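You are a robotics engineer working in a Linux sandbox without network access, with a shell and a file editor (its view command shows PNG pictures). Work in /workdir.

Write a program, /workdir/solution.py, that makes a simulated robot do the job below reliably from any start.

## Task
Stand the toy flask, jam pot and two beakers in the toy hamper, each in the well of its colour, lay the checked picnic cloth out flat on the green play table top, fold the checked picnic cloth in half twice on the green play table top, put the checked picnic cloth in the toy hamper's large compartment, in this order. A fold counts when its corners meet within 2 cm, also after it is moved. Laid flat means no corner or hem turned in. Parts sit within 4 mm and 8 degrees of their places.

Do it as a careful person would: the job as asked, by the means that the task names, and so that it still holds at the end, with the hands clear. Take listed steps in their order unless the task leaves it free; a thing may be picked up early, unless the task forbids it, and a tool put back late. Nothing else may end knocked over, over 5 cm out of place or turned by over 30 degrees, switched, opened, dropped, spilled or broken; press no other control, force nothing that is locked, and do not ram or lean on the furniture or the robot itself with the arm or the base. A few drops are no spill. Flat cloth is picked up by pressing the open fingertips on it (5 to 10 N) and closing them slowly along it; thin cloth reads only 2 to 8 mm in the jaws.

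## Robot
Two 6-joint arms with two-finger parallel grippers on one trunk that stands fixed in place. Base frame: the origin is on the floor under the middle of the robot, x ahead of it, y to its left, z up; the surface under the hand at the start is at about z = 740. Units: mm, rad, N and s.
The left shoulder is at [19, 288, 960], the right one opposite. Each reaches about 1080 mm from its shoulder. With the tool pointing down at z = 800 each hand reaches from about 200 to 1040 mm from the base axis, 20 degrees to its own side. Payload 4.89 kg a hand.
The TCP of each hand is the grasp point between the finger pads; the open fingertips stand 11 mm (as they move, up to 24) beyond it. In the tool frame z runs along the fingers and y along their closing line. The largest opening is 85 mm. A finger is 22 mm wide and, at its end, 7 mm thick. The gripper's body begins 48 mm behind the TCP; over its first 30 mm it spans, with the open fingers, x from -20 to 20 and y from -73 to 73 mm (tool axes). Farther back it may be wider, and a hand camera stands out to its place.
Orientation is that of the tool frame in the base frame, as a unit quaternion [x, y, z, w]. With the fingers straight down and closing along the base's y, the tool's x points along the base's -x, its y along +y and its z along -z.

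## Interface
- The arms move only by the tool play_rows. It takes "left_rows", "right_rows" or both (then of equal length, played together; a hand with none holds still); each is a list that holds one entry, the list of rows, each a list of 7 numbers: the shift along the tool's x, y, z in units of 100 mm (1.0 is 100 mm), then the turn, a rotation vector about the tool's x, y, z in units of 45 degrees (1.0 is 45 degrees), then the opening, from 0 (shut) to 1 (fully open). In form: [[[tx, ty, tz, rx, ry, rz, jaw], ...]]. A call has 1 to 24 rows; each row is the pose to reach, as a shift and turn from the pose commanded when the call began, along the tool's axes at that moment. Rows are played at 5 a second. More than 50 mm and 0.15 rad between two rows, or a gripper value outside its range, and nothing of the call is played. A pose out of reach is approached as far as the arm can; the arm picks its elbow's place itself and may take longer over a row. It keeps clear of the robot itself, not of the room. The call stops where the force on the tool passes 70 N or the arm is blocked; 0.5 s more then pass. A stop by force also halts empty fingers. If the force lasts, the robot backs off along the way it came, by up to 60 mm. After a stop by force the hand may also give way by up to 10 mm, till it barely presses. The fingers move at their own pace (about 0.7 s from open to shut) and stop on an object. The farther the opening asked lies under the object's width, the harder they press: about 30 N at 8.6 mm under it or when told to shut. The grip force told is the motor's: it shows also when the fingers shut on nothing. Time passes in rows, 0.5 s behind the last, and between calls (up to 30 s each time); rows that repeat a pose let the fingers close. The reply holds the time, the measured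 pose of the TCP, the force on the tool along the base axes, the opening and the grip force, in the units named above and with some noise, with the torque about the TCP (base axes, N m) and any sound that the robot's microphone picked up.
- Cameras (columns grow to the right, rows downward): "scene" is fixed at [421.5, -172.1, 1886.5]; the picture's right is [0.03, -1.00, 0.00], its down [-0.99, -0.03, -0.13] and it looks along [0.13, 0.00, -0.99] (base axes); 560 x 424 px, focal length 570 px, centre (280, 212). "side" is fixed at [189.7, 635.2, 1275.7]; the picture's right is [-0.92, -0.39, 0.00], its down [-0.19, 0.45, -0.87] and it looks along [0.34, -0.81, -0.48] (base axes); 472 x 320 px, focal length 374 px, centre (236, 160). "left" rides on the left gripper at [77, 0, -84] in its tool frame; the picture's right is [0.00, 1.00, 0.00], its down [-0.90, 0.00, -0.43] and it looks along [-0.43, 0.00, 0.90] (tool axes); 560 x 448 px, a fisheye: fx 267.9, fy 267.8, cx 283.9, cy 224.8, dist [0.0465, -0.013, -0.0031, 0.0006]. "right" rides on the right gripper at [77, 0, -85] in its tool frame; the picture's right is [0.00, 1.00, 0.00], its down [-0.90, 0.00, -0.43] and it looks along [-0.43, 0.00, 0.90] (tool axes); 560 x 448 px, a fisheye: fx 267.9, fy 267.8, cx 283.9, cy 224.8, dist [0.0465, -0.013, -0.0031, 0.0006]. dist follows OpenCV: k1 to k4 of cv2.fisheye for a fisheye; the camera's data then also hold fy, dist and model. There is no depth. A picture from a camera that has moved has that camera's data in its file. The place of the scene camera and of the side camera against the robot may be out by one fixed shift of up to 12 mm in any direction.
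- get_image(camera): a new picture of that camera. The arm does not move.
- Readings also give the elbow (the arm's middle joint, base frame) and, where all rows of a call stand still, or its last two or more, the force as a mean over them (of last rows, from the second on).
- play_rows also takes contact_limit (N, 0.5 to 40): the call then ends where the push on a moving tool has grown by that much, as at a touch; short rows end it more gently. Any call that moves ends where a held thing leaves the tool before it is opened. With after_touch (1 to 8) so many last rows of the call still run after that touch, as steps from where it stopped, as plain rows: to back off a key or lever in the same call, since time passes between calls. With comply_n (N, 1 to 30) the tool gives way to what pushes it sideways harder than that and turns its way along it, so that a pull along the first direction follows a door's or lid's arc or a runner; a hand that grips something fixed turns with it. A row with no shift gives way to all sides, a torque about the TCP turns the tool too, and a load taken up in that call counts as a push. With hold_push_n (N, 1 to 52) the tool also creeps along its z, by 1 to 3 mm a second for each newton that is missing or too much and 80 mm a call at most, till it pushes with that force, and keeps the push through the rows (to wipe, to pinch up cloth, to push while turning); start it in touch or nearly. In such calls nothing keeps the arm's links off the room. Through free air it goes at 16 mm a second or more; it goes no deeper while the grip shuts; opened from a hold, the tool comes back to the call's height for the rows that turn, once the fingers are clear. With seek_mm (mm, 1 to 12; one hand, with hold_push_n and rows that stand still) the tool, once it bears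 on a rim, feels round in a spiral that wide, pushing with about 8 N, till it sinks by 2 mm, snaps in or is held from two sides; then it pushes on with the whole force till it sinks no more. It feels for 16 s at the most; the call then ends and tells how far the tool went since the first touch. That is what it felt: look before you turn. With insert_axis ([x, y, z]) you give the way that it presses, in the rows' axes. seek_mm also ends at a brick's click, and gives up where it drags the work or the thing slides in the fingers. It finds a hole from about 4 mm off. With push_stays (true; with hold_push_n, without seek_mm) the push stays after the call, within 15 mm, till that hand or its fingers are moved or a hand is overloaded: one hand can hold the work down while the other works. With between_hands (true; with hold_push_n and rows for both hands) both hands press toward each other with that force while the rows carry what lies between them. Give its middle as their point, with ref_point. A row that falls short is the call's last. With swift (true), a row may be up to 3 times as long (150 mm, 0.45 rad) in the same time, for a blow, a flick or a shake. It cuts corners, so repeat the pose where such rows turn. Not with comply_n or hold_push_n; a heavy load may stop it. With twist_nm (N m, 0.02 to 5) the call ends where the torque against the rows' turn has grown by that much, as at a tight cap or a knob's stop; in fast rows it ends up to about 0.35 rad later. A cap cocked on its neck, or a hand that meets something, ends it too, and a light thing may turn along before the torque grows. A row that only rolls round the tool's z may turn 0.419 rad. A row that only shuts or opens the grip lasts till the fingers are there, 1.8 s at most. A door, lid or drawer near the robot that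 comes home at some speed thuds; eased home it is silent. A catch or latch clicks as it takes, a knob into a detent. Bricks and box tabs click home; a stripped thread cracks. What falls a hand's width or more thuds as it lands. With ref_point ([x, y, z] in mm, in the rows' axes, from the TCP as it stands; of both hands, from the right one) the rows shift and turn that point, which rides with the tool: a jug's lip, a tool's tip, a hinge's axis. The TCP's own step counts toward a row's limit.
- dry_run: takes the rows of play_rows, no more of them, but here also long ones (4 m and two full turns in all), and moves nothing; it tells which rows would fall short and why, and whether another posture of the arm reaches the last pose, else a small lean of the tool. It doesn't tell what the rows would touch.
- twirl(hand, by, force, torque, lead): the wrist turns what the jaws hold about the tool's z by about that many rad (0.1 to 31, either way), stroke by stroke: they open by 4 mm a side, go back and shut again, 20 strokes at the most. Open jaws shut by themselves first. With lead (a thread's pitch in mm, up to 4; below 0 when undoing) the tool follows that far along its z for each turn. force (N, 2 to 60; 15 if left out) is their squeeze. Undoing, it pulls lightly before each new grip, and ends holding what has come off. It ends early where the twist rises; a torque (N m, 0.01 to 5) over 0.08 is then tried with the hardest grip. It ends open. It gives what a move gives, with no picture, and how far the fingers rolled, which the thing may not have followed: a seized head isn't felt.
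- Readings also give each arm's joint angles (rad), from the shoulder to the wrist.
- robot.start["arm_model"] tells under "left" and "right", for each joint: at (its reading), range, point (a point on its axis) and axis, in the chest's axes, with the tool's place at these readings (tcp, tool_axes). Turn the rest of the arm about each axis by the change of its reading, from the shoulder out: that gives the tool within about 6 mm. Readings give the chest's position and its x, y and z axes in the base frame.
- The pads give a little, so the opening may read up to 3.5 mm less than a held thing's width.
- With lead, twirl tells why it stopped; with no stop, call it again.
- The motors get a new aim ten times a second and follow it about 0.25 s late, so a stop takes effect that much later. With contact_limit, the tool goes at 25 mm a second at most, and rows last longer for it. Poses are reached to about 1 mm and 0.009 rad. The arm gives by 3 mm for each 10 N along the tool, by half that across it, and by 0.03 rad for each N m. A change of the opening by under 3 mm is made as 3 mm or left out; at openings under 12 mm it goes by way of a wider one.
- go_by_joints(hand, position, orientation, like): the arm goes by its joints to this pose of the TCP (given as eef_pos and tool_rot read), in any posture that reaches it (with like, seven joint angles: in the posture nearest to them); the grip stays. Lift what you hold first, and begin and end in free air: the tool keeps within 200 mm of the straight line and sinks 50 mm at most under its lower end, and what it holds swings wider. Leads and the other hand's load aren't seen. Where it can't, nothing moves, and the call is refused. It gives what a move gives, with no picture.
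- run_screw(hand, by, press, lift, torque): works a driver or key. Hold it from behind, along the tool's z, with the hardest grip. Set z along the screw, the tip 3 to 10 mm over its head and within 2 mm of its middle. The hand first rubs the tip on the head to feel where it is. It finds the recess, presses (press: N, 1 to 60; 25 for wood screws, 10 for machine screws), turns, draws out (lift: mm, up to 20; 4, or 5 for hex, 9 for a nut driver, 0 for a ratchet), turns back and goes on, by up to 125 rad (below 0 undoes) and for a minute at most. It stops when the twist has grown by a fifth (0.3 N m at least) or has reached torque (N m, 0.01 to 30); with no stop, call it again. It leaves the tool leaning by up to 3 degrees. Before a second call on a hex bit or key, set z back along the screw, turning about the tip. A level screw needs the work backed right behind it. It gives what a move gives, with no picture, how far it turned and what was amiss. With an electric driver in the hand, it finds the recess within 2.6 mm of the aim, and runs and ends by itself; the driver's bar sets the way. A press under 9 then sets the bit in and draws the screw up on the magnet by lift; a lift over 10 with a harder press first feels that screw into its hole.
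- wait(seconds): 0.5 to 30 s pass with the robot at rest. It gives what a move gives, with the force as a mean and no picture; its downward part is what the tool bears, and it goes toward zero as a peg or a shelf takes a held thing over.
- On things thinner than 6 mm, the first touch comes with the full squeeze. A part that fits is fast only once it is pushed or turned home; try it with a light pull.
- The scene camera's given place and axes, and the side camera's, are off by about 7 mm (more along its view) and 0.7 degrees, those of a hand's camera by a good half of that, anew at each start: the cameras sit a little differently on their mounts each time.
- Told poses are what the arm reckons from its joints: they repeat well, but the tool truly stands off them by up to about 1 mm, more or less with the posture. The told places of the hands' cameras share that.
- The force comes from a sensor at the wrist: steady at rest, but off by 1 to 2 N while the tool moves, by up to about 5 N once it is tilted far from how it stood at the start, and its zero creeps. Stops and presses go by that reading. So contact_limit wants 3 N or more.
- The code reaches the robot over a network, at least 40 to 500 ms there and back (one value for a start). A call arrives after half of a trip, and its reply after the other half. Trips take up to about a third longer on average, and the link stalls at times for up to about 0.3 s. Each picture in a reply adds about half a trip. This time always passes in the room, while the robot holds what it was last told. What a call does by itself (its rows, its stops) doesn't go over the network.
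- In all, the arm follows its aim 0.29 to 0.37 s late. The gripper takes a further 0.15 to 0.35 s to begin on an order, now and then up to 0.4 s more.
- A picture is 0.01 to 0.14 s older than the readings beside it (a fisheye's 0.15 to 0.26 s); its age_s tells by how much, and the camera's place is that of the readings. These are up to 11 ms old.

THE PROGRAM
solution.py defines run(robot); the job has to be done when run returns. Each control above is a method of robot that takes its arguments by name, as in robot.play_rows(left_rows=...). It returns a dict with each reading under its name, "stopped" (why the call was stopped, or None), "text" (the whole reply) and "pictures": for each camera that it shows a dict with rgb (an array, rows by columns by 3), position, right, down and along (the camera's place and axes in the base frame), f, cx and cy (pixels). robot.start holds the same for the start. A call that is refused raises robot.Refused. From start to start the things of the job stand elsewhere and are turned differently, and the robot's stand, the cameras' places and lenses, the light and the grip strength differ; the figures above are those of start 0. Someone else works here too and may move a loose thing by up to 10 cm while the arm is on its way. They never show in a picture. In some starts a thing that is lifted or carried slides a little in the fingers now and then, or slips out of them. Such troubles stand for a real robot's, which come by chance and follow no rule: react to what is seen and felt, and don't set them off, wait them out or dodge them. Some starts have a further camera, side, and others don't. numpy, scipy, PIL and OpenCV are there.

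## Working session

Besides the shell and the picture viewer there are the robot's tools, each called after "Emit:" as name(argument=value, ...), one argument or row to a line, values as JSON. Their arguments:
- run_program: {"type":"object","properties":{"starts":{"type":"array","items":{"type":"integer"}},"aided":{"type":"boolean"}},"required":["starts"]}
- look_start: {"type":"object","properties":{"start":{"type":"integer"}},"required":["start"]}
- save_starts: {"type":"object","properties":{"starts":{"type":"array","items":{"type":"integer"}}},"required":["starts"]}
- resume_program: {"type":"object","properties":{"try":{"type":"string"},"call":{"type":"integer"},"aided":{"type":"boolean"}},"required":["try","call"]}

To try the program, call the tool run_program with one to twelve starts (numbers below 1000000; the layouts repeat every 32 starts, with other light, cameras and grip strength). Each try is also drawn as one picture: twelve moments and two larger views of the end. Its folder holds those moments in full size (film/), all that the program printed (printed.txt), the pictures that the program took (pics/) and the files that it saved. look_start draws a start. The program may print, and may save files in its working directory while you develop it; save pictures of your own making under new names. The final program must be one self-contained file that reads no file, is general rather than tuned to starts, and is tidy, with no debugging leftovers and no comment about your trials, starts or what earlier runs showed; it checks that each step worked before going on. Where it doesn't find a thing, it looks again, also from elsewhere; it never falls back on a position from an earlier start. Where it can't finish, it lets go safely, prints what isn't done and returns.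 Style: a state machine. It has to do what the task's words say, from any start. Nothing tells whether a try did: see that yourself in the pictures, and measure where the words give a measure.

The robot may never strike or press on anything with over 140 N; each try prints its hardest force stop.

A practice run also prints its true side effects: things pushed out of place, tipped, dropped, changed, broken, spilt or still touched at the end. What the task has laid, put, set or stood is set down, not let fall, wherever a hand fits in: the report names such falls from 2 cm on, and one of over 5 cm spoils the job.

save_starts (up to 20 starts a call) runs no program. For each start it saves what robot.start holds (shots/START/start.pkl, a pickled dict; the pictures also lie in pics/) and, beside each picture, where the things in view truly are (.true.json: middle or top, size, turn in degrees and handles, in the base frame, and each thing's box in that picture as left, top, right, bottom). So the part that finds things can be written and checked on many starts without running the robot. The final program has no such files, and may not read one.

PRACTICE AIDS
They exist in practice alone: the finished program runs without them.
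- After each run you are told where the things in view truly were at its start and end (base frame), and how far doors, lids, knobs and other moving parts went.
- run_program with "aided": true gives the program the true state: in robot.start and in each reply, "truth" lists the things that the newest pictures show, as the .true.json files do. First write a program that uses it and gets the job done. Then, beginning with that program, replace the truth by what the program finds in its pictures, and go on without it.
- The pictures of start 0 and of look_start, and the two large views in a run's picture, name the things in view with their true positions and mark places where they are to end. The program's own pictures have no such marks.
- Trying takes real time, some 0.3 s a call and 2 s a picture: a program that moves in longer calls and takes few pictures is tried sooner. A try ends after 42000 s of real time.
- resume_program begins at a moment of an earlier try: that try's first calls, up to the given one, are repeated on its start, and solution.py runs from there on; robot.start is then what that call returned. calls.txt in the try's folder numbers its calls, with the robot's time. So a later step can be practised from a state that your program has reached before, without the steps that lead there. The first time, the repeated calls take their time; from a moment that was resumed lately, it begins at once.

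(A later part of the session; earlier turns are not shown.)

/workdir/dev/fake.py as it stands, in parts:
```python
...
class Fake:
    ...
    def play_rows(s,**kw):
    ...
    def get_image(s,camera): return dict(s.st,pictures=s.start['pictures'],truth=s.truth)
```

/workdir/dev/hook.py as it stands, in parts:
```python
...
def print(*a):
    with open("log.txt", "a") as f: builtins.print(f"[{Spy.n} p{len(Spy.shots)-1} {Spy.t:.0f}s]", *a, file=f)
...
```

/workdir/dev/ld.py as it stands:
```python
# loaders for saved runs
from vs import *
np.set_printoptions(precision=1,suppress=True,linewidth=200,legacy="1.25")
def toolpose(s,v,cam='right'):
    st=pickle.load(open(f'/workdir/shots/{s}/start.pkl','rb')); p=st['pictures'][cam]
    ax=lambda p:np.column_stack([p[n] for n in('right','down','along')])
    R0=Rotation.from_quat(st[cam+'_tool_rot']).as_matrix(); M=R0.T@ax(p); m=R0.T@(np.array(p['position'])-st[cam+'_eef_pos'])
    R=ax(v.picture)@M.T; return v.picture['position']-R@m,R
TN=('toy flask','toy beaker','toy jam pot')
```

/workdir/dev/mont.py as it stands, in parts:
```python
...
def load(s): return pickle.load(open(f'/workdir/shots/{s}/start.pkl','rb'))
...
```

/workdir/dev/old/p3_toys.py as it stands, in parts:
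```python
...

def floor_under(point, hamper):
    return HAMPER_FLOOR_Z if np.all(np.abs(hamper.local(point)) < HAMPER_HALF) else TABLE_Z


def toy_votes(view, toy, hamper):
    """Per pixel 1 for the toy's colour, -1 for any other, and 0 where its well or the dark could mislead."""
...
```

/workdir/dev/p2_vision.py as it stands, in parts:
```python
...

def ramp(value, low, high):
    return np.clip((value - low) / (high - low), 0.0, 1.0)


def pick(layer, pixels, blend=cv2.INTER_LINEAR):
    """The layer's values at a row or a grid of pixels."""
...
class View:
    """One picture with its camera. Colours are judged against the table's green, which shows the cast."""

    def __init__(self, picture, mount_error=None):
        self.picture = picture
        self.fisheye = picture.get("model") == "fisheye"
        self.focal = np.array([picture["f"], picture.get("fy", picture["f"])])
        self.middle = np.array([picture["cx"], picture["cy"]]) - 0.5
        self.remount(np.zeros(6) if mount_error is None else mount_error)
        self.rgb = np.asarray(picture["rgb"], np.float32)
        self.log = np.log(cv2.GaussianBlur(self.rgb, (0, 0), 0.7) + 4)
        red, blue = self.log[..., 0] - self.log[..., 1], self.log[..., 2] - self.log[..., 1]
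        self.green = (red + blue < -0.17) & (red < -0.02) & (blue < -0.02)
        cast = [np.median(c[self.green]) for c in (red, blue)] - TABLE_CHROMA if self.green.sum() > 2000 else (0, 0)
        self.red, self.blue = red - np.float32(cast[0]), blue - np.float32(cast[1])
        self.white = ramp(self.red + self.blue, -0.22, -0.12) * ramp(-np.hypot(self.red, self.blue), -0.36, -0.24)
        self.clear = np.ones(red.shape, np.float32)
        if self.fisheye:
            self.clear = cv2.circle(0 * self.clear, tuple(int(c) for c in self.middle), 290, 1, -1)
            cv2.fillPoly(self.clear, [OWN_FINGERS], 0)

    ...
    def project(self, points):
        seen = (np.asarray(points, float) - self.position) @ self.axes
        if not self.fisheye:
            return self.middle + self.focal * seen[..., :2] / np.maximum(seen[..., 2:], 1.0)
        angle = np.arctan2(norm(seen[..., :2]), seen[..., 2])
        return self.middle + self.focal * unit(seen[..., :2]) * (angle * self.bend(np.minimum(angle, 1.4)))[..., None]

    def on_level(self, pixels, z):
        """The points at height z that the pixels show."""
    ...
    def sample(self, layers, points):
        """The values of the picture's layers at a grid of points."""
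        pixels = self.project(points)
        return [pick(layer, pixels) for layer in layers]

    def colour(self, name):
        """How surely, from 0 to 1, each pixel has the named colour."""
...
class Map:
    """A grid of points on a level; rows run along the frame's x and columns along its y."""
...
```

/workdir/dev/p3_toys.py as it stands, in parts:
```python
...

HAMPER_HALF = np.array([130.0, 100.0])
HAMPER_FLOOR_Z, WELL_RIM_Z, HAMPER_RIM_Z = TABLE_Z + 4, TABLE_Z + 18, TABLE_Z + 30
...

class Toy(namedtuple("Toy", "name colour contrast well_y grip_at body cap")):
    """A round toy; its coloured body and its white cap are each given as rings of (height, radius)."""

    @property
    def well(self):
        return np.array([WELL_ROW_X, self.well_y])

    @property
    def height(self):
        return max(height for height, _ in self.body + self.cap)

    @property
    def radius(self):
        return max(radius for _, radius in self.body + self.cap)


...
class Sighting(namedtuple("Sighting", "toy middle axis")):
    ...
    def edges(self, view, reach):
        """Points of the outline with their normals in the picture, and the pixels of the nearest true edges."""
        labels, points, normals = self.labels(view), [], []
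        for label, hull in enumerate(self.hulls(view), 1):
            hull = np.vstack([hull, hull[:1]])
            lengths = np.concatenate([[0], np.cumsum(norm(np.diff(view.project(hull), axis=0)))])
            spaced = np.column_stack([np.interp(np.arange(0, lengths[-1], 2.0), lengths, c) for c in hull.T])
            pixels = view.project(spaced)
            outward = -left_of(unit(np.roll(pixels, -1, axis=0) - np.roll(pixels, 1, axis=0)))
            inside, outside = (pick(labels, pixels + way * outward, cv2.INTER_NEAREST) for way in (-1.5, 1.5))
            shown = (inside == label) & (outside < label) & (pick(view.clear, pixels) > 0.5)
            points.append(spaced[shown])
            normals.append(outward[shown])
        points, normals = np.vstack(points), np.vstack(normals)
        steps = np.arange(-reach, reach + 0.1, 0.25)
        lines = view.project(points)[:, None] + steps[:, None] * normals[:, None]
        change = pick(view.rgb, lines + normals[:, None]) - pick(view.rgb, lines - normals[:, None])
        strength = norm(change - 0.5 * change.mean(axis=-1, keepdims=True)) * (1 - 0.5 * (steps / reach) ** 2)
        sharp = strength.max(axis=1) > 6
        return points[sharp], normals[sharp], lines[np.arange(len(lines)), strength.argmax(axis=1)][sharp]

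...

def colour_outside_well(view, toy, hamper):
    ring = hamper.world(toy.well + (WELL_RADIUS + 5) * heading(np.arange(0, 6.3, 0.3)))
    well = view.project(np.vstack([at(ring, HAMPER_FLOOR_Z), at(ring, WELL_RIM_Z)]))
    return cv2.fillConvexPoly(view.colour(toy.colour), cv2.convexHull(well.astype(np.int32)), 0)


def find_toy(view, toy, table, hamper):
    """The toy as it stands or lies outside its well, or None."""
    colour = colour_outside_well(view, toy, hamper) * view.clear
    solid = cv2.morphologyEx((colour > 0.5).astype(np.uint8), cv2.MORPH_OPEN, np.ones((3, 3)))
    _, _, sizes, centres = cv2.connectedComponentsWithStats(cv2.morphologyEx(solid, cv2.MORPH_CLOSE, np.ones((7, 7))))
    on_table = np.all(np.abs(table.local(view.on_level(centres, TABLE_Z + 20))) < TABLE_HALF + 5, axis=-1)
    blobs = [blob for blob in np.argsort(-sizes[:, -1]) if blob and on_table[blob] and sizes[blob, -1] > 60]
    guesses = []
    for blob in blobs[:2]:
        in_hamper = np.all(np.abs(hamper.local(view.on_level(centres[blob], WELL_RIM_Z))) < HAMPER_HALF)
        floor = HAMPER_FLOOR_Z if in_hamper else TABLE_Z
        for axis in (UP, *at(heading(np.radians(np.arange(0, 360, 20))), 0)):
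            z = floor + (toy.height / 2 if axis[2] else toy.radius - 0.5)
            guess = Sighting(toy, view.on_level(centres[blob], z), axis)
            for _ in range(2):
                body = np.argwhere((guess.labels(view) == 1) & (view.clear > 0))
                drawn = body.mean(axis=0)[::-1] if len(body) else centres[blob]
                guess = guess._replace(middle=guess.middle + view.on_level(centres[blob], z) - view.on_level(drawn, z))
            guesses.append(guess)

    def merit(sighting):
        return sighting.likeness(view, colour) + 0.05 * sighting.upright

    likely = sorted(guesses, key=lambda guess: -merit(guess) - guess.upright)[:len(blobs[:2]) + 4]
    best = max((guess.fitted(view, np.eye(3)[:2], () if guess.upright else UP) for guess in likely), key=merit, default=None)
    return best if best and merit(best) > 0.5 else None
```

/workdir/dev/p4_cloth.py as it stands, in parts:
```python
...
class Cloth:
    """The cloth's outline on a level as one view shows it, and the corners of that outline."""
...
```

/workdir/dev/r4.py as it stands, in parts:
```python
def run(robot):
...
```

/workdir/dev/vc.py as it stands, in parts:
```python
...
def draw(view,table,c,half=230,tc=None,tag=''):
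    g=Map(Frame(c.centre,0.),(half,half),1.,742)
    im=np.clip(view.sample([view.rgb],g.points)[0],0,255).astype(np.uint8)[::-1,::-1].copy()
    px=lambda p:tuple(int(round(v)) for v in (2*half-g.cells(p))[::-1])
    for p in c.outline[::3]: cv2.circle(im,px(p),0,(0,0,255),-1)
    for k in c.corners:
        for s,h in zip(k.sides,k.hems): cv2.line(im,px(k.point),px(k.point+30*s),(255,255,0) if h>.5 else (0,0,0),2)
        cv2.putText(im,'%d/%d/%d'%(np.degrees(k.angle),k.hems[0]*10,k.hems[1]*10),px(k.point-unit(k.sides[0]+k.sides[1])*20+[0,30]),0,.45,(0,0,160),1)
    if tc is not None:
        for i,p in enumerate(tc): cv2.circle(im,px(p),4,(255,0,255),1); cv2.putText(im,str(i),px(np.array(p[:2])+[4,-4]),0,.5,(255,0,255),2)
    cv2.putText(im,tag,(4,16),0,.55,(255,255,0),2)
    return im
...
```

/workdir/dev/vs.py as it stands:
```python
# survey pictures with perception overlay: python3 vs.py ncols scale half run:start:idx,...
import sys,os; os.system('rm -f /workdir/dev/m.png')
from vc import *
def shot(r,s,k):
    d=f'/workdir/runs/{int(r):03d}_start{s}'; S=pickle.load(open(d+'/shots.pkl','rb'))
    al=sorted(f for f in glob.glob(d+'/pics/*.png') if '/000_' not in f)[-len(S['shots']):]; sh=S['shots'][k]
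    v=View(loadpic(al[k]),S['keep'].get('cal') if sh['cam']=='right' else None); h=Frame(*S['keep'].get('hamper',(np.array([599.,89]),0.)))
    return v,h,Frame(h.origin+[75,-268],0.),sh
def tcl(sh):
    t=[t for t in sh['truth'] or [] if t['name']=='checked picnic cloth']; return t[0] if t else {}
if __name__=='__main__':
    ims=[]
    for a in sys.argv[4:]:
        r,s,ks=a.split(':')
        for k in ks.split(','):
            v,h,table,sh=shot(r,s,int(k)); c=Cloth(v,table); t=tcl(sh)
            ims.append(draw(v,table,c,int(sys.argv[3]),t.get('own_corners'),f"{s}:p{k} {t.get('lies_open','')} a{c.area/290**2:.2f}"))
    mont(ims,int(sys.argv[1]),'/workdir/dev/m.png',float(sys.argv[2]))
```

```bash
cd /workdir/dev && cat > p1_base.py <<'E'
"""Packs the toy hamper: four toys into their wells, then the picnic cloth, laid flat and folded twice.

The cloth is always handled in one way: a ridge is pinched up, lifted till the cloth hangs, and drawn down a
slope so that the cloth settles behind it. Held at two neighbouring corners it comes down flat; held on its
middle line it comes down folded in half.

Lengths are in mm and angles in rad. Hands are aimed by their tip, the point between the ends of the shut fingers.
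"""
from collections import Counter, namedtuple
from enum import Enum
from functools import cached_property
from itertools import combinations, permutations, product

import cv2
import numpy as np
from scipy.optimize import least_squares
from scipy.spatial.transform import Rotation

LEFT, RIGHT = HANDS = ("left", "right")
SIDE = {LEFT: 1.0, RIGHT: -1.0}
UP = np.array([0.0, 0.0, 1.0])
LEVEL_AXES = np.eye(3)[:2]

# The robot
TIP = 24.0
FULL_OPENING = 85.0
FINGER_HALF_WIDTH = 11.0
ARM_BASE = {LEFT: np.array([60.0, 420.0, 960.0]), RIGHT: np.array([60.0, -420.0, 960.0])}
UPPER_ARM, FOREARM, WRIST_LINK, WRIST_OFFSET, WRIST_TO_TIP = 425.0, 392.0, 100.0, 134.0, 266.0
SHORTEST_STRETCH, LONGEST_STRETCH = 200.0, 810.0
WIDEST_ROLL = 2.9
CHEST_FRONT_X = 160.0
CAMERA_MOUNT = np.array([77.0, 0.0, -84.0 - TIP])

# The table, which stands in a corner of the room
TABLE_Z = 740.0
TABLE_HALF = np.array([245.0, 405.0])
GAP_TO_BACK_WALL, GAP_TO_SIDE_WALL, GAP_TO_SILL, SILL_Z = 10.0, 30.0, -10.0, 855.0
TRAVEL_Z = TABLE_Z + 105

# The hamper, in its own frame
HAMPER_HALF = np.array([130.0, 100.0])
HAMPER_FLOOR_Z, WELL_RIM_Z, HAMPER_RIM_Z = TABLE_Z + 4, TABLE_Z + 18, TABLE_Z + 30
WELL_ROW_X, WELL_RADIUS = -97.0, 18.5
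COMPARTMENT, COMPARTMENT_HALF = np.array([31.0, 0.0]), np.array([94.0, 96.0])
HAMPER_WALLS = [((x, 0), (2, 100)) for x in (-128, -65, 128)] + [((0, y), (130, 2)) for y in (-98, 98)]

# The cloth
CLOTH_SIDE, CHECK_PERIOD = 290.0, 20.0


class Trouble(Exception):
    """A step did not go as planned; the state machine looks again and goes on from what it sees."""


# ---------------------------------------------------------------------------------------- geometry

def norm(v):
    return np.sqrt(np.sum(np.square(v), axis=-1))


def unit(v):
    v = np.asarray(v, float)
    return v / np.maximum(norm(v), 1e-9)[..., None]


def at(point, z):
    """The point, or the points, put at height z."""
    x, y = np.moveaxis(np.asarray(point, float)[..., :2], -1, 0)
    return np.stack(np.broadcast_arrays(x, y, z), axis=-1)


def heading(angle):
    return np.stack([np.cos(angle), np.sin(angle)], axis=-1)


def bearing(v):
    return np.arctan2(v[..., 1], v[..., 0])


def left_of(v):
    return np.stack([-v[..., 1], v[..., 0]], axis=-1)


def wrap(angle):
    return (angle + np.pi) % (2 * np.pi) - np.pi


def ramp(value, low, high):
    return np.clip((value - low) / (high - low), 0.0, 1.0)


def turn(vector):
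    """The matrix, or the matrices, of the rotation vector."""
    vector = np.array(vector, float)
    return Rotation.from_rotvec(vector.reshape(-1, 3)).as_matrix().reshape(vector.shape + (3,))


def spaced(polygon, spacing, measured=None):
    """Points at even steps round the polygon; the steps may be measured on another picture of it."""
    measured = polygon if measured is None else measured
    lengths = np.concatenate([[0.0], np.cumsum(norm(np.roll(measured, -1, axis=0) - measured))])
    steps = np.arange(0.0, lengths[-1], spacing)
    return np.column_stack([np.interp(steps, lengths, [*column, column[0]]) for column in np.transpose(polygon)])


class Frame(namedtuple("Frame", "origin yaw")):
    """Level axes with x along the heading yaw and y to the left of it."""

    def world(self, local):
        local, ahead = np.asarray(local, float), heading(self.yaw)
        return self.origin + local[..., :1] * ahead + local[..., 1:2] * left_of(ahead)

    def local(self, world):
        offset, ahead = np.asarray(world, float)[..., :2] - self.origin, heading(self.yaw)
        return np.stack([offset @ ahead, offset @ left_of(ahead)], axis=-1)

    def beyond(self, half, world):
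        """How far the points lie outside the rectangle of that half size; below zero inside it."""
        return np.max(np.abs(self.local(world)) - half, axis=-1)


def rotated(v, angle):
    return Frame(np.zeros(2), angle).world(v)


# ---------------------------------------------------------------------------------------- the arms

class Pose:
    """A hand's pose and opening, or an array of them.

    With no lean the fingers point down and close across the heading yaw. The lean is a level vector: the way
    that the fingers are swung and the angle of that swing.
    """

    def __init__(self, tip, yaw, lean=(0.0, 0.0), opening=FULL_OPENING):
        columns = [*np.moveaxis(np.asarray(tip, float), -1, 0), yaw, *np.moveaxis(np.asarray(lean), -1, 0), opening]
        self.numbers = np.stack(np.broadcast_arrays(*columns), axis=-1)
        self.tip, self.yaw, self.lean, self.opening = self.split(self.numbers)

    @staticmethod
    def split(numbers):
        return numbers[..., :3], numbers[..., 3], numbers[..., 4:6], numbers[..., 6]

    def __getitem__(self, index):
        return Pose(*self.split(self.numbers[index]))

    def but(self, **changes):
        return Pose(**{"tip": self.tip, "yaw": self.yaw, "lean": self.lean, "opening": self.opening, **changes})

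    def shifted(self, shift):
        return self.but(tip=self.tip + shift)

    @cached_property
    def rot(self):
        ahead = heading(self.yaw)
        upright = np.stack([at(-ahead, 0.0), at(left_of(ahead), 0.0), at(0 * ahead, -1.0)], axis=-1)
        return turn(at(-left_of(self.lean), 0.0)) @ upright


PARKED = {LEFT: Pose((500, 440, 980), -0.6), RIGHT: Pose((520, -370, 1000), 0.3)}


def path_through(poses, stations, step):
    """Row by row, the poses by hand that lead straight from each station to the next."""
    rows = {hand: [] for hand in poses}
    for station in stations:
        goals = {hand: station.get(hand, pose) for hand, pose in poses.items()}
        shift, swing, lean, _ = Pose.split(np.array([goals[hand].numbers - poses[hand].numbers for hand in poses]))
        count = int(np.ceil(max(1.0, *(norm(shift) / step), *((np.abs(swing) + norm(lean)) / 0.13))))
        for hand, goal in goals.items():
            rows[hand].append(np.linspace(poses[hand].but(opening=goal.opening).numbers, goal.numbers, count + 1)[1:])
        poses = goals
    return {hand: Pose(*Pose.split(np.vstack(rows[hand]))) for hand in poses}


class Posture:
    """Where an arm's links are when its hand has a given pose, as a chain of balls."""

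    # Finger balls: distance behind the tip, offset when shut, and offset for each mm of opening
    FINGERS = ((14, 3, 0.5), (58, 22, 0.35), (87, 42, 0.12))
    RADII = np.array([13, 13, 18, 18, 23, 23, 24, 25, 40, 42, 46, 52, 50, 52, 50, 56, 48, 46, 50, 66, 66], float)
    FINGERTIPS, HAND_AND_WRIST = 2, 16

    def __init__(self, hand, pose):
        base, tip = ARM_BASE[hand], pose.tip
        across, closing, along = np.moveaxis(pose.rot, -1, 0)
        centre = tip - WRIST_TO_TIP * along
        distance = np.maximum(norm((centre - base)[..., :2]), WRIST_OFFSET + 1)
        angle = bearing(centre - base) + SIDE[hand] * np.arcsin(WRIST_OFFSET / distance)
        out, inward = at(heading(angle), 0.0), at(-SIDE[hand] * left_of(heading(angle)), 0.0)

        def raised(line):
            return unit(UP * np.sum(line * out, axis=-1, keepdims=True) - out * line[..., 2:])

        link = raised(along)
        second = centre - WRIST_LINK * link
        first = second - WRIST_OFFSET * inward
        stretch, line = norm(first - base), unit(first - base)
        reach = np.minimum((UPPER_ARM ** 2 - FOREARM ** 2 + stretch ** 2) / (2 * stretch), UPPER_ARM)[..., None]
        elbow = base + reach * line + np.sqrt(UPPER_ARM ** 2 - reach ** 2) * raised(line)
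        roll = np.arctan2(np.sum(link * closing, axis=-1), -np.sum(link * across, axis=-1))
        roll = angle - pose.yaw + wrap(roll - angle + pose.yaw)
        self.slack = np.min([stretch - SHORTEST_STRETCH, LONGEST_STRETCH - stretch, 100 * (WIDEST_ROLL - np.abs(roll)),
                             300 * (0.92 - np.abs(np.sum(along * inward, axis=-1)))], axis=0)
        self.balls = np.stack([
            *(tip - back * along + way * (shut + gain * pose.opening[..., None]) * closing
              for back, shut, gain in self.FINGERS for way in (1, -1)),
            tip + pose.rot @ CAMERA_MOUNT, tip + 50 * across - 138 * along,
            *(tip - back * along for back in (112, 160, 210)),
            centre, (centre + second) / 2, second, (first + second) / 2, first,
            *(first + (elbow - first) * part for part in (0.25, 0.5, 0.75, 1.0)), elbow + WRIST_OFFSET * inward,
        ], axis=-2)


def gap_between(balls, others):
    """The room between two arms."""
    distances = norm(balls[..., :, None, :] - others[..., None, :, :])
    return np.min(distances - Posture.RADII[:, None] - Posture.RADII, axis=(-2, -1))


class Arms:
    """The robot's controls in terms of poses in the base frame."""

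    ROWS_IN_A_CALL = 24

    def __init__(self, robot):
        self.robot = robot
        self.readings = dict(robot.start)
        self.asked = {hand: min(self.width(hand), FULL_OPENING) for hand in HANDS}
        self.mount_error = np.zeros(6)

    def rot(self, hand):
        return Rotation.from_quat(self.readings[hand + "_tool_rot"]).as_matrix()

    def tcp(self, hand):
        return np.array(self.readings[hand + "_eef_pos"], float)

    def width(self, hand):
        return float(self.readings[hand + "_width"])

    def moment_about(self, hand, point):
        """The torque on the tool about the point, in N mm."""
        force, moment = self.readings[hand + "_contact_force"], self.readings[hand + "_moment"]
        return 1000 * np.array(moment) + np.cross(self.tcp(hand) - point, force)

    def pose(self, hand):
        rot, joints = self.rot(hand), self.readings[hand + "_joint angles"]
        lean = unit(rot[:2, 2]) * np.arccos(np.clip(-rot[2, 2], -1, 1))
        yaw, rough_yaw = bearing(-turn(at(left_of(lean), 0.0)) @ rot[:, 0]), joints[0] - joints[-1]
        return Pose(self.tcp(hand) + TIP * rot[:, 2], rough_yaw + wrap(yaw - rough_yaw), lean, self.asked[hand])

    def poses(self, hands=HANDS):
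        return {hand: self.pose(hand) for hand in hands}

    def look(self, camera=RIGHT):
        picture = self.robot.get_image(camera=camera)["pictures"][camera]
        return View(picture, self.mount_error if camera == RIGHT else np.zeros(6))

    def move(self, *stations, step=42.0, hold=0, **options):
        """Goes through the stations, each a Pose by hand, and stays for so many rows; tells of a touch."""
        poses = self.poses([hand for hand in HANDS if any(hand in station for station in stations)])
        path = path_through(poses, [*stations, *[{}] * hold], step)
        for first in range(0, len(next(iter(path.values())).tip), self.ROWS_IN_A_CALL):
            if self.play({hand: rows[first:first + self.ROWS_IN_A_CALL] for hand, rows in path.items()}, options):
                return True
        return False

    def play(self, path, options):
        try:
            reply = self.robot.play_rows(**{hand + "_rows": [self.rows(hand, path[hand])] for hand in path}, **options)
        except self.robot.Refused as refusal:
            raise Trouble(f"a move was refused: {refusal}") from refusal
        self.readings.update(reply)
        self.asked.update({hand: float(rows.opening[-1]) for hand, rows in path.items()})
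        why = reply["stopped"]
        if why and "contact_limit" in options and "as was asked" in why:
            return True
        if why:
            raise Trouble(why)
        for hand, rows in path.items():
            off = norm(self.pose(hand).tip - rows.tip[-1]) + 150 * np.linalg.norm(self.rot(hand) - rows.rot[-1])
            if off > 14 and "hold_push_n" not in options:
                raise Trouble(f"the {hand} hand fell short of its pose")
        return False

    def rows(self, hand, poses):
        rot = self.rot(hand)
        shifts = (poses.tip - TIP * poses.rot[..., 2] - self.tcp(hand)) @ rot
        turns = Rotation.from_matrix(rot.T @ poses.rot).as_rotvec()
        return np.column_stack([shifts / 100, turns / (np.pi / 4), poses.opening / FULL_OPENING]).round(5).tolist()
E
python3 - <<'E'
s=open('/workdir/dev/p2_vision.py').read()
s=s.replace('''def ramp(value, low, high):
    return np.clip((value - low) / (high - low), 0.0, 1.0)


''','').replace('mount_error=None):','mount_error):').replace('np.zeros(6) if mount_error is None else mount_error','mount_error')
open('/workdir/dev/p2_vision.py','w').write(s)
s=open('/workdir/dev/p3_toys.py').read()
a=s.index('HAMPER_HALF = '); b=s.index('class Toy(')
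s=s[:a]+s[b:]
a=s.index('            hull = np.vstack([hull, hull[:1]])'); b=s.index('            outward = ')
s=s[:a]+'''            outline = spaced(hull, 2.0, view.project(hull))
            pixels = view.project(outline)
'''+s[b:]
s=s.replace('points.append(spaced[shown])','points.append(outline[shown])').replace('np.eye(3)[:2]','LEVEL_AXES')
s=s.replace('np.all(np.abs(table.local(view.on_level(centres, TABLE_Z + 20))) < TABLE_HALF + 5, axis=-1)','table.beyond(TABLE_HALF, view.on_level(centres, WELL_RIM_Z)) < 5')
s=s.replace('''        in_hamper = np.all(np.abs(hamper.local(view.on_level(centres[blob], WELL_RIM_Z))) < HAMPER_HALF)
        floor = HAMPER_FLOOR_Z if in_hamper else TABLE_Z
''','''        floor = floor_under(view.on_level(centres[blob], WELL_RIM_Z), hamper)
''').replace('def colour_outside_well','''def floor_under(point, hamper):
    return HAMPER_FLOOR_Z if hamper.beyond(HAMPER_HALF, point) < 0 else TABLE_Z


def colour_outside_well''')
open('/workdir/dev/p3_toys.py','w').write(s)
s=open('/workdir/dev/vs.py').read().replace("S['keep'].get('cal') if sh['cam']=='right' else None","S['keep'].get('cal',np.array((-2.1,-3.7,-2.1,-.0052,-.0035,.0035))) if sh['cam']=='right' else np.zeros(6)").replace('Cloth(v,table)','Cloth(v,table,h)')
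open('/workdir/dev/vs.py','w').write(s)
E
python3 -c "
import pickle
print(list(pickle.load(open('/workdir/shots/0/start.pkl','rb'))))"; grep -h "fold1\|fold2\|ironed\|end\|gaps" ../runs/01[123]_start0/log.txt | cut -c1-170; grep -h "FLAT\|S[0-9] " ../runs/007_start0/log.txt | cut -c1-150
```

```text
['stopped', 'text', 'time_s', 'left_eef_pos', 'left_tool_rot', 'left_contact_force', 'left_moment', 'left_width', 'left_grasp_force', 'left_joint angles', 'left_elbow', 'right_eef_pos', 'right_tool_rot', 'right_contact_force', 'right_moment', 'right_width', 'right_grasp_force', 'right_joint angles', 'right_elbow', 'chest position', 'chest axes', 'pictures', 'arm_model']
[9 p2 233s] ironed 736,-70,8 451,-74,12 451,-358,8 736,-360,1 open 0.98 top 12 area 85609
[12 p3 253s]   gaps [155, 155, 155, 155, 155, 155, 155, 155, 153]
[20 p6 269s] fold1 668,-76,15 669,-74,1 672,-363,1 673,-364,3 open 0.5 top 15 area 43731
[26 p8 282s]   gaps [32, 32, 32, 32, 32, 32, 32, 32, 32]
[35 p11 301s] fold2 677,-304,14 693,-292,2 692,-294,2 681,-300,1 open 0.27 top 24 area 23015
[3 p0 272s] fold1 668,-76,15 669,-74,1 672,-363,1 673,-364,3 open 0.5 top 15 area 43685
[9 p2 291s]   gaps [29, 29, 29, 29, 29, 29, 29, 29, 29]
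[18 p5 310s] fold2 675,-299,18 673,-298,3 673,-303,2 669,-302,1 open 0.25 top 18 area 21959
[33 p11 338s] end 551,28,5 697,-55,6 691,-38,10 590,1,11 open 0.26 top 57
[3 p0 312s] fold2 675,-299,18 673,-298,3 673,-303,2 669,-302,1 open 0.25 top 18 area 21968
[9 p2 331s]   gaps [73, 73, 73, 73, 73, 73, 73, 73, 73]
[19 p5 353s] end 674,7,21 674,11,6 668,4,5 674,16,5 open 0.21 top 35
[48 p17 77s] S0 525,-363,3 530,-272,1 571,-286,2 663,-477,3 open 0.23 top 59 area 20218
[56 p20 102s] S1 527,-365,1 531,-266,1 578,-279,1 667,-480,6 open 0.24 top 56 area 20650
[68 p23 140s] S2 542,-63,3 634,-18,1 690,-253,1 460,-325,1 open 0.67 top 23 area 60532
[76 p26 162s] S3 542,-65,4 634,-18,1 687,-257,1 459,-329,1 open 0.68 top 22 area 60640
[88 p29 198s] S4 729,-67,6 455,-77,15 449,-351,15 728,-358,1 open 0.96 top 15 area 84384
[96 p32 215s] S5 736,-70,8 465,-82,15 460,-357,14 736,-360,1 open 0.97 top 15 area 84681
[96 p32 215s] FLAT [290. 271. 275. 276.]
```

```bash
cd /workdir/dev && cat > p4_cloth.py <<'E'


# ---------------------------------------------------------------------------------------- the cloth

Corner = namedtuple("Corner", "point sides angle sureness hems")


class Cloth:
    """The cloth's outline as one view shows it, counter-clockwise, and what can be told from that outline."""

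    PITCH = 1.25

    def __init__(self, view, table, hamper, z=TABLE_Z + 2):
        self.grid = grid = Map(table, TABLE_HALF + 60, self.PITCH, z)
        red, straw, green, clear, shade = view.sample(
            [view.colour("red"), view.colour("straw"), view.green, view.clear, view.red], grid.points)
        checks = cv2.morphologyEx((red * clear > 0.5).astype(np.uint8), cv2.MORPH_OPEN, self.brush(2))
        body = cv2.morphologyEx(checks, cv2.MORPH_CLOSE, self.brush(13))
        body = self.largest(cv2.morphologyEx(body, cv2.MORPH_OPEN, self.brush(4)))
        ground = (green > 0.5) | ((straw > 0.5) & (hamper.beyond(HAMPER_HALF, grid.points) < 20) & (body == 0))
        mask = cv2.dilate(body, self.brush(16)) & ~ground & (clear > 0.5)
        self.mask = self.largest(cv2.morphologyEx(mask, cv2.MORPH_OPEN, self.brush(2)))
        self.share = float(self.mask.sum()) * (self.PITCH / CLOTH_SIDE) ** 2
        self.seen = self.share > 0.04
        if not self.seen:
            return
        self.whole = clear[cv2.dilate(self.mask, self.brush(5)) > 0].min() > 0.5
        contour = cv2.findContours(self.mask, cv2.RETR_EXTERNAL, cv2.CHAIN_APPROX_NONE)[0][0][:, 0, ::-1]
        self.outline = spaced(grid.world(contour), 1.05)
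        self.centre = grid.world(np.argwhere(self.mask).mean(axis=0))
        inner = cv2.erode(self.mask, self.brush(2)) > 0
        self.spots, self.whiteness = grid.points[inner][:, :2], np.exp(-shade[inner])

    def brush(self, radius):
        return cv2.getStructuringElement(cv2.MORPH_ELLIPSE, (2 * int(radius / self.PITCH) + 1,) * 2)

    @staticmethod
    def largest(mask):
        contours = cv2.findContours(mask, cv2.RETR_EXTERNAL, cv2.CHAIN_APPROX_SIMPLE)[0]
        return cv2.drawContours(0 * mask, sorted(contours, key=cv2.contourArea)[-1:], -1, 1, -1)

    def depth(self, point):
        """How far inside the outline the point lies."""
        return cv2.pointPolygonTest(self.outline.astype(np.float32), tuple(map(float, point[:2])), True)

    def has_moved(self, view):
        """Whether the view shows much table where the cloth was, or checks where it wasn't."""
        red, green = view.sample([view.colour("red"), view.green], self.grid.points)
        near = norm(self.grid.points - view.position) < 240
        bare = (green > 0.5) & (cv2.erode(self.mask, self.brush(6)) > 0)
        covered = (red > 0.5) & (cv2.dilate(self.mask, self.brush(12)) == 0)
        print("moved?", int((bare & near).sum() * 1.56), int((covered & near).sum() * 1.56))  #DBG
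        return ((bare | covered) & near).sum() * self.PITCH ** 2 > 700

    def hem_likeness(self, points, direction):
        """1 where the checks run along the direction, as they do at a hem; -1 where they cross it diagonally."""
        near = norm(self.spots - points.mean(axis=0)) < 24
        spots, whiteness = self.spots[near], self.whiteness[near]
        if len(spots) < 50:
            return 0.0
        angles = np.linspace(0, np.pi, 36, endpoint=False)
        waves = np.exp(2j * np.pi / CHECK_PERIOD * spots @ heading(bearing(direction) + angles).T)
        power = np.abs((whiteness - whiteness.mean()) @ waves) ** 4
        return float(power @ np.cos(4 * angles) / power.sum())

    @cached_property
    def corners(self):
        """The outline's corners, each with how surely it is one of the cloth's own four."""
        outline = self.outline
        bend = wrap(bearing(np.roll(outline, -22, axis=0) - outline) - bearing(outline - np.roll(outline, 22, axis=0)))
        bend = np.mean([np.roll(bend, shift) for shift in range(-3, 4)], axis=0)
        corners = []
        while bend.max() > 0.5:
            index = int(bend.argmax())
            bend[np.arange(index - 24, index + 25) % len(bend)] = 0
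            runs = [outline[(index + way * np.arange(5, 40)) % len(outline)] for way in (-1, 1)]
            sides = np.array([unit(np.polyfit(np.arange(len(run)), run, 1)[0]) for run in runs])
            angle = np.arccos(np.clip(sides[0] @ sides[1], -1, 1))
            point = outline[index]
            if 0.6 < angle < 2.2:
                sharp = crossing([run.mean(axis=0) for run in runs], sides)
                point = sharp if norm(sharp - point) < 7 else point
            hems = [self.hem_likeness(run, side) for run, side in zip(runs, sides)]
            square = ramp(abs(angle - np.pi / 2), 0.5, 0.2) * ramp(np.mean(hems), 0.0, 0.65)
            ends_diagonal = ramp(norm(outline - point).max() / CLOTH_SIDE, 1.2, 1.33) * ramp(angle, 2.0, 1.7)
            corners.append(Corner(point, sides, angle, max(square, 0.8 * ends_diagonal), hems))
        return corners

    @cached_property
    def box(self):
        """The corners of the four-sided figure that fits the outline, in order round it."""
        box = cv2.boxPoints(cv2.minAreaRect(self.outline.astype(np.float32))).astype(float)
        for _ in range(2):
            ends = np.roll(box, -1, axis=0)
            aims = np.linspace(box, ends, 41, axis=1)[:, 3:-3]
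            runs = self.outline[norm(aims[:, :, None] - self.outline).argmin(axis=-1)].astype(np.float32)
            lines = np.array([cv2.fitLine(run, cv2.DIST_HUBER, 0, 0.01, 0.01)[:, 0] for run in runs], float)
            if np.abs(np.sum(lines[:, :2] * unit(ends - box), axis=-1)).min() > 0.95:
                box = np.array([crossing(pair[:, 2:], pair[:, :2]) for pair in (lines[[i - 1, i]] for i in range(4))])
        return box

    @property
    def sides(self):
        """The lengths of the box's sides; each runs from the corner of its number to the next."""
        return norm(np.roll(self.box, -1, axis=0) - self.box)

    @property
    def unevenness(self):
        """How far the outline and the box stray from each other at the most."""
        distances = norm(np.vstack([self.box, spaced(self.box, 2.0)])[:, None] - self.outline)
        return max(distances.min(axis=0).max(), distances.min(axis=1).max())


def crossing(points, directions):
    """Where two lines meet."""
    normals = left_of(directions)
    return np.linalg.solve(normals, np.sum(normals * points, axis=-1))
E
sed -i "s#'%d/%d/%d'%(np.degrees(k.angle),k.hems\[0\]\*10,k.hems\[1\]\*10)#'%d/%.1f'%(np.degrees(k.angle),k.sureness)#; s/c.area\/290\*\*2/c.share/" vc.py vs.py
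cat > a7.py <<'E'
from ld import *
for a in sys.argv[1:]:
    r,s,ks=a.split(':')
    for k in ks.split(','):
        v,h,table,sh=shot(r,s,int(k)); c=Cloth(v,table,h); t=tcl(sh)
        print(r,s,k,'share %.3f'%c.share,c.sides,'unev %.1f'%c.unevenness,'diag',norm(c.box[:2]-c.box[2:]),'gaps',norm(c.box[:,None]-c.outline).min(1),t.get('lies_open'),'z',np.array(t.get('own_corners'))[:,2]-740,'cam %d'%(v.position[2]-740))
E
python3 a7.py 7:0:29,32 11:0:2,6,11 12:0:5 13:0:5; python3 vs.py 5 .75 200 7:0:32 11:0:6,11 12:0:5 13:0:5
```

```text
7 0 29 share 1.004 [291.6 290.9 289.  289.2] unev 14.4 diag [408.7 412. ] gaps [10.4  0.4  1.  14.4] 0.96 z [ 6. 15. 15.  1.] cam 438
7 0 32 share 1.008 [290.  293.7 289.8 289.7] unev 14.0 diag [410.6 412. ] gaps [ 8.7  3.9  2.5 14. ] 0.97 z [ 8. 15. 14.  1.] cam 438
11 0 2 share 1.019 [292.8 294.1 289.6 289.7] unev 5.1 diag [411.5 413.1] gaps [2.8 5.1 2.2 4.2] 0.98 z [ 8. 12.  8.  1.] cam 438
11 0 6 share 0.520 [296.1 147.4 296.1 145.5] unev 6.2 diag [334.4 326.2] gaps [2.7 1.5 6.2 0.4] 0.5 z [15.  1.  1.  3.] cam 437
11 0 11 share 0.274 [150.2 153.8 152.2 148.9] unev 7.0 diag [216.6 211.2] gaps [7.  6.9 6.3 2.3] 0.27 z [14.  2.  2.  1.] cam 438
12 0 5 share 0.261 [148.1 150.8 147.2 143.1] unev 5.4 diag [211.7 204.8] gaps [1.5 5.4 3.6 2.1] 0.25 z [18.  3.  2.  1.] cam 438
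13 0 5 share 0.223 [113.2 162.7 132.  140. ] unev 7.6 diag [196.5 191.9] gaps [1.6 6.  0.9 6.6] 0.21 z [21.  6.  5.  5.] cam 206
```

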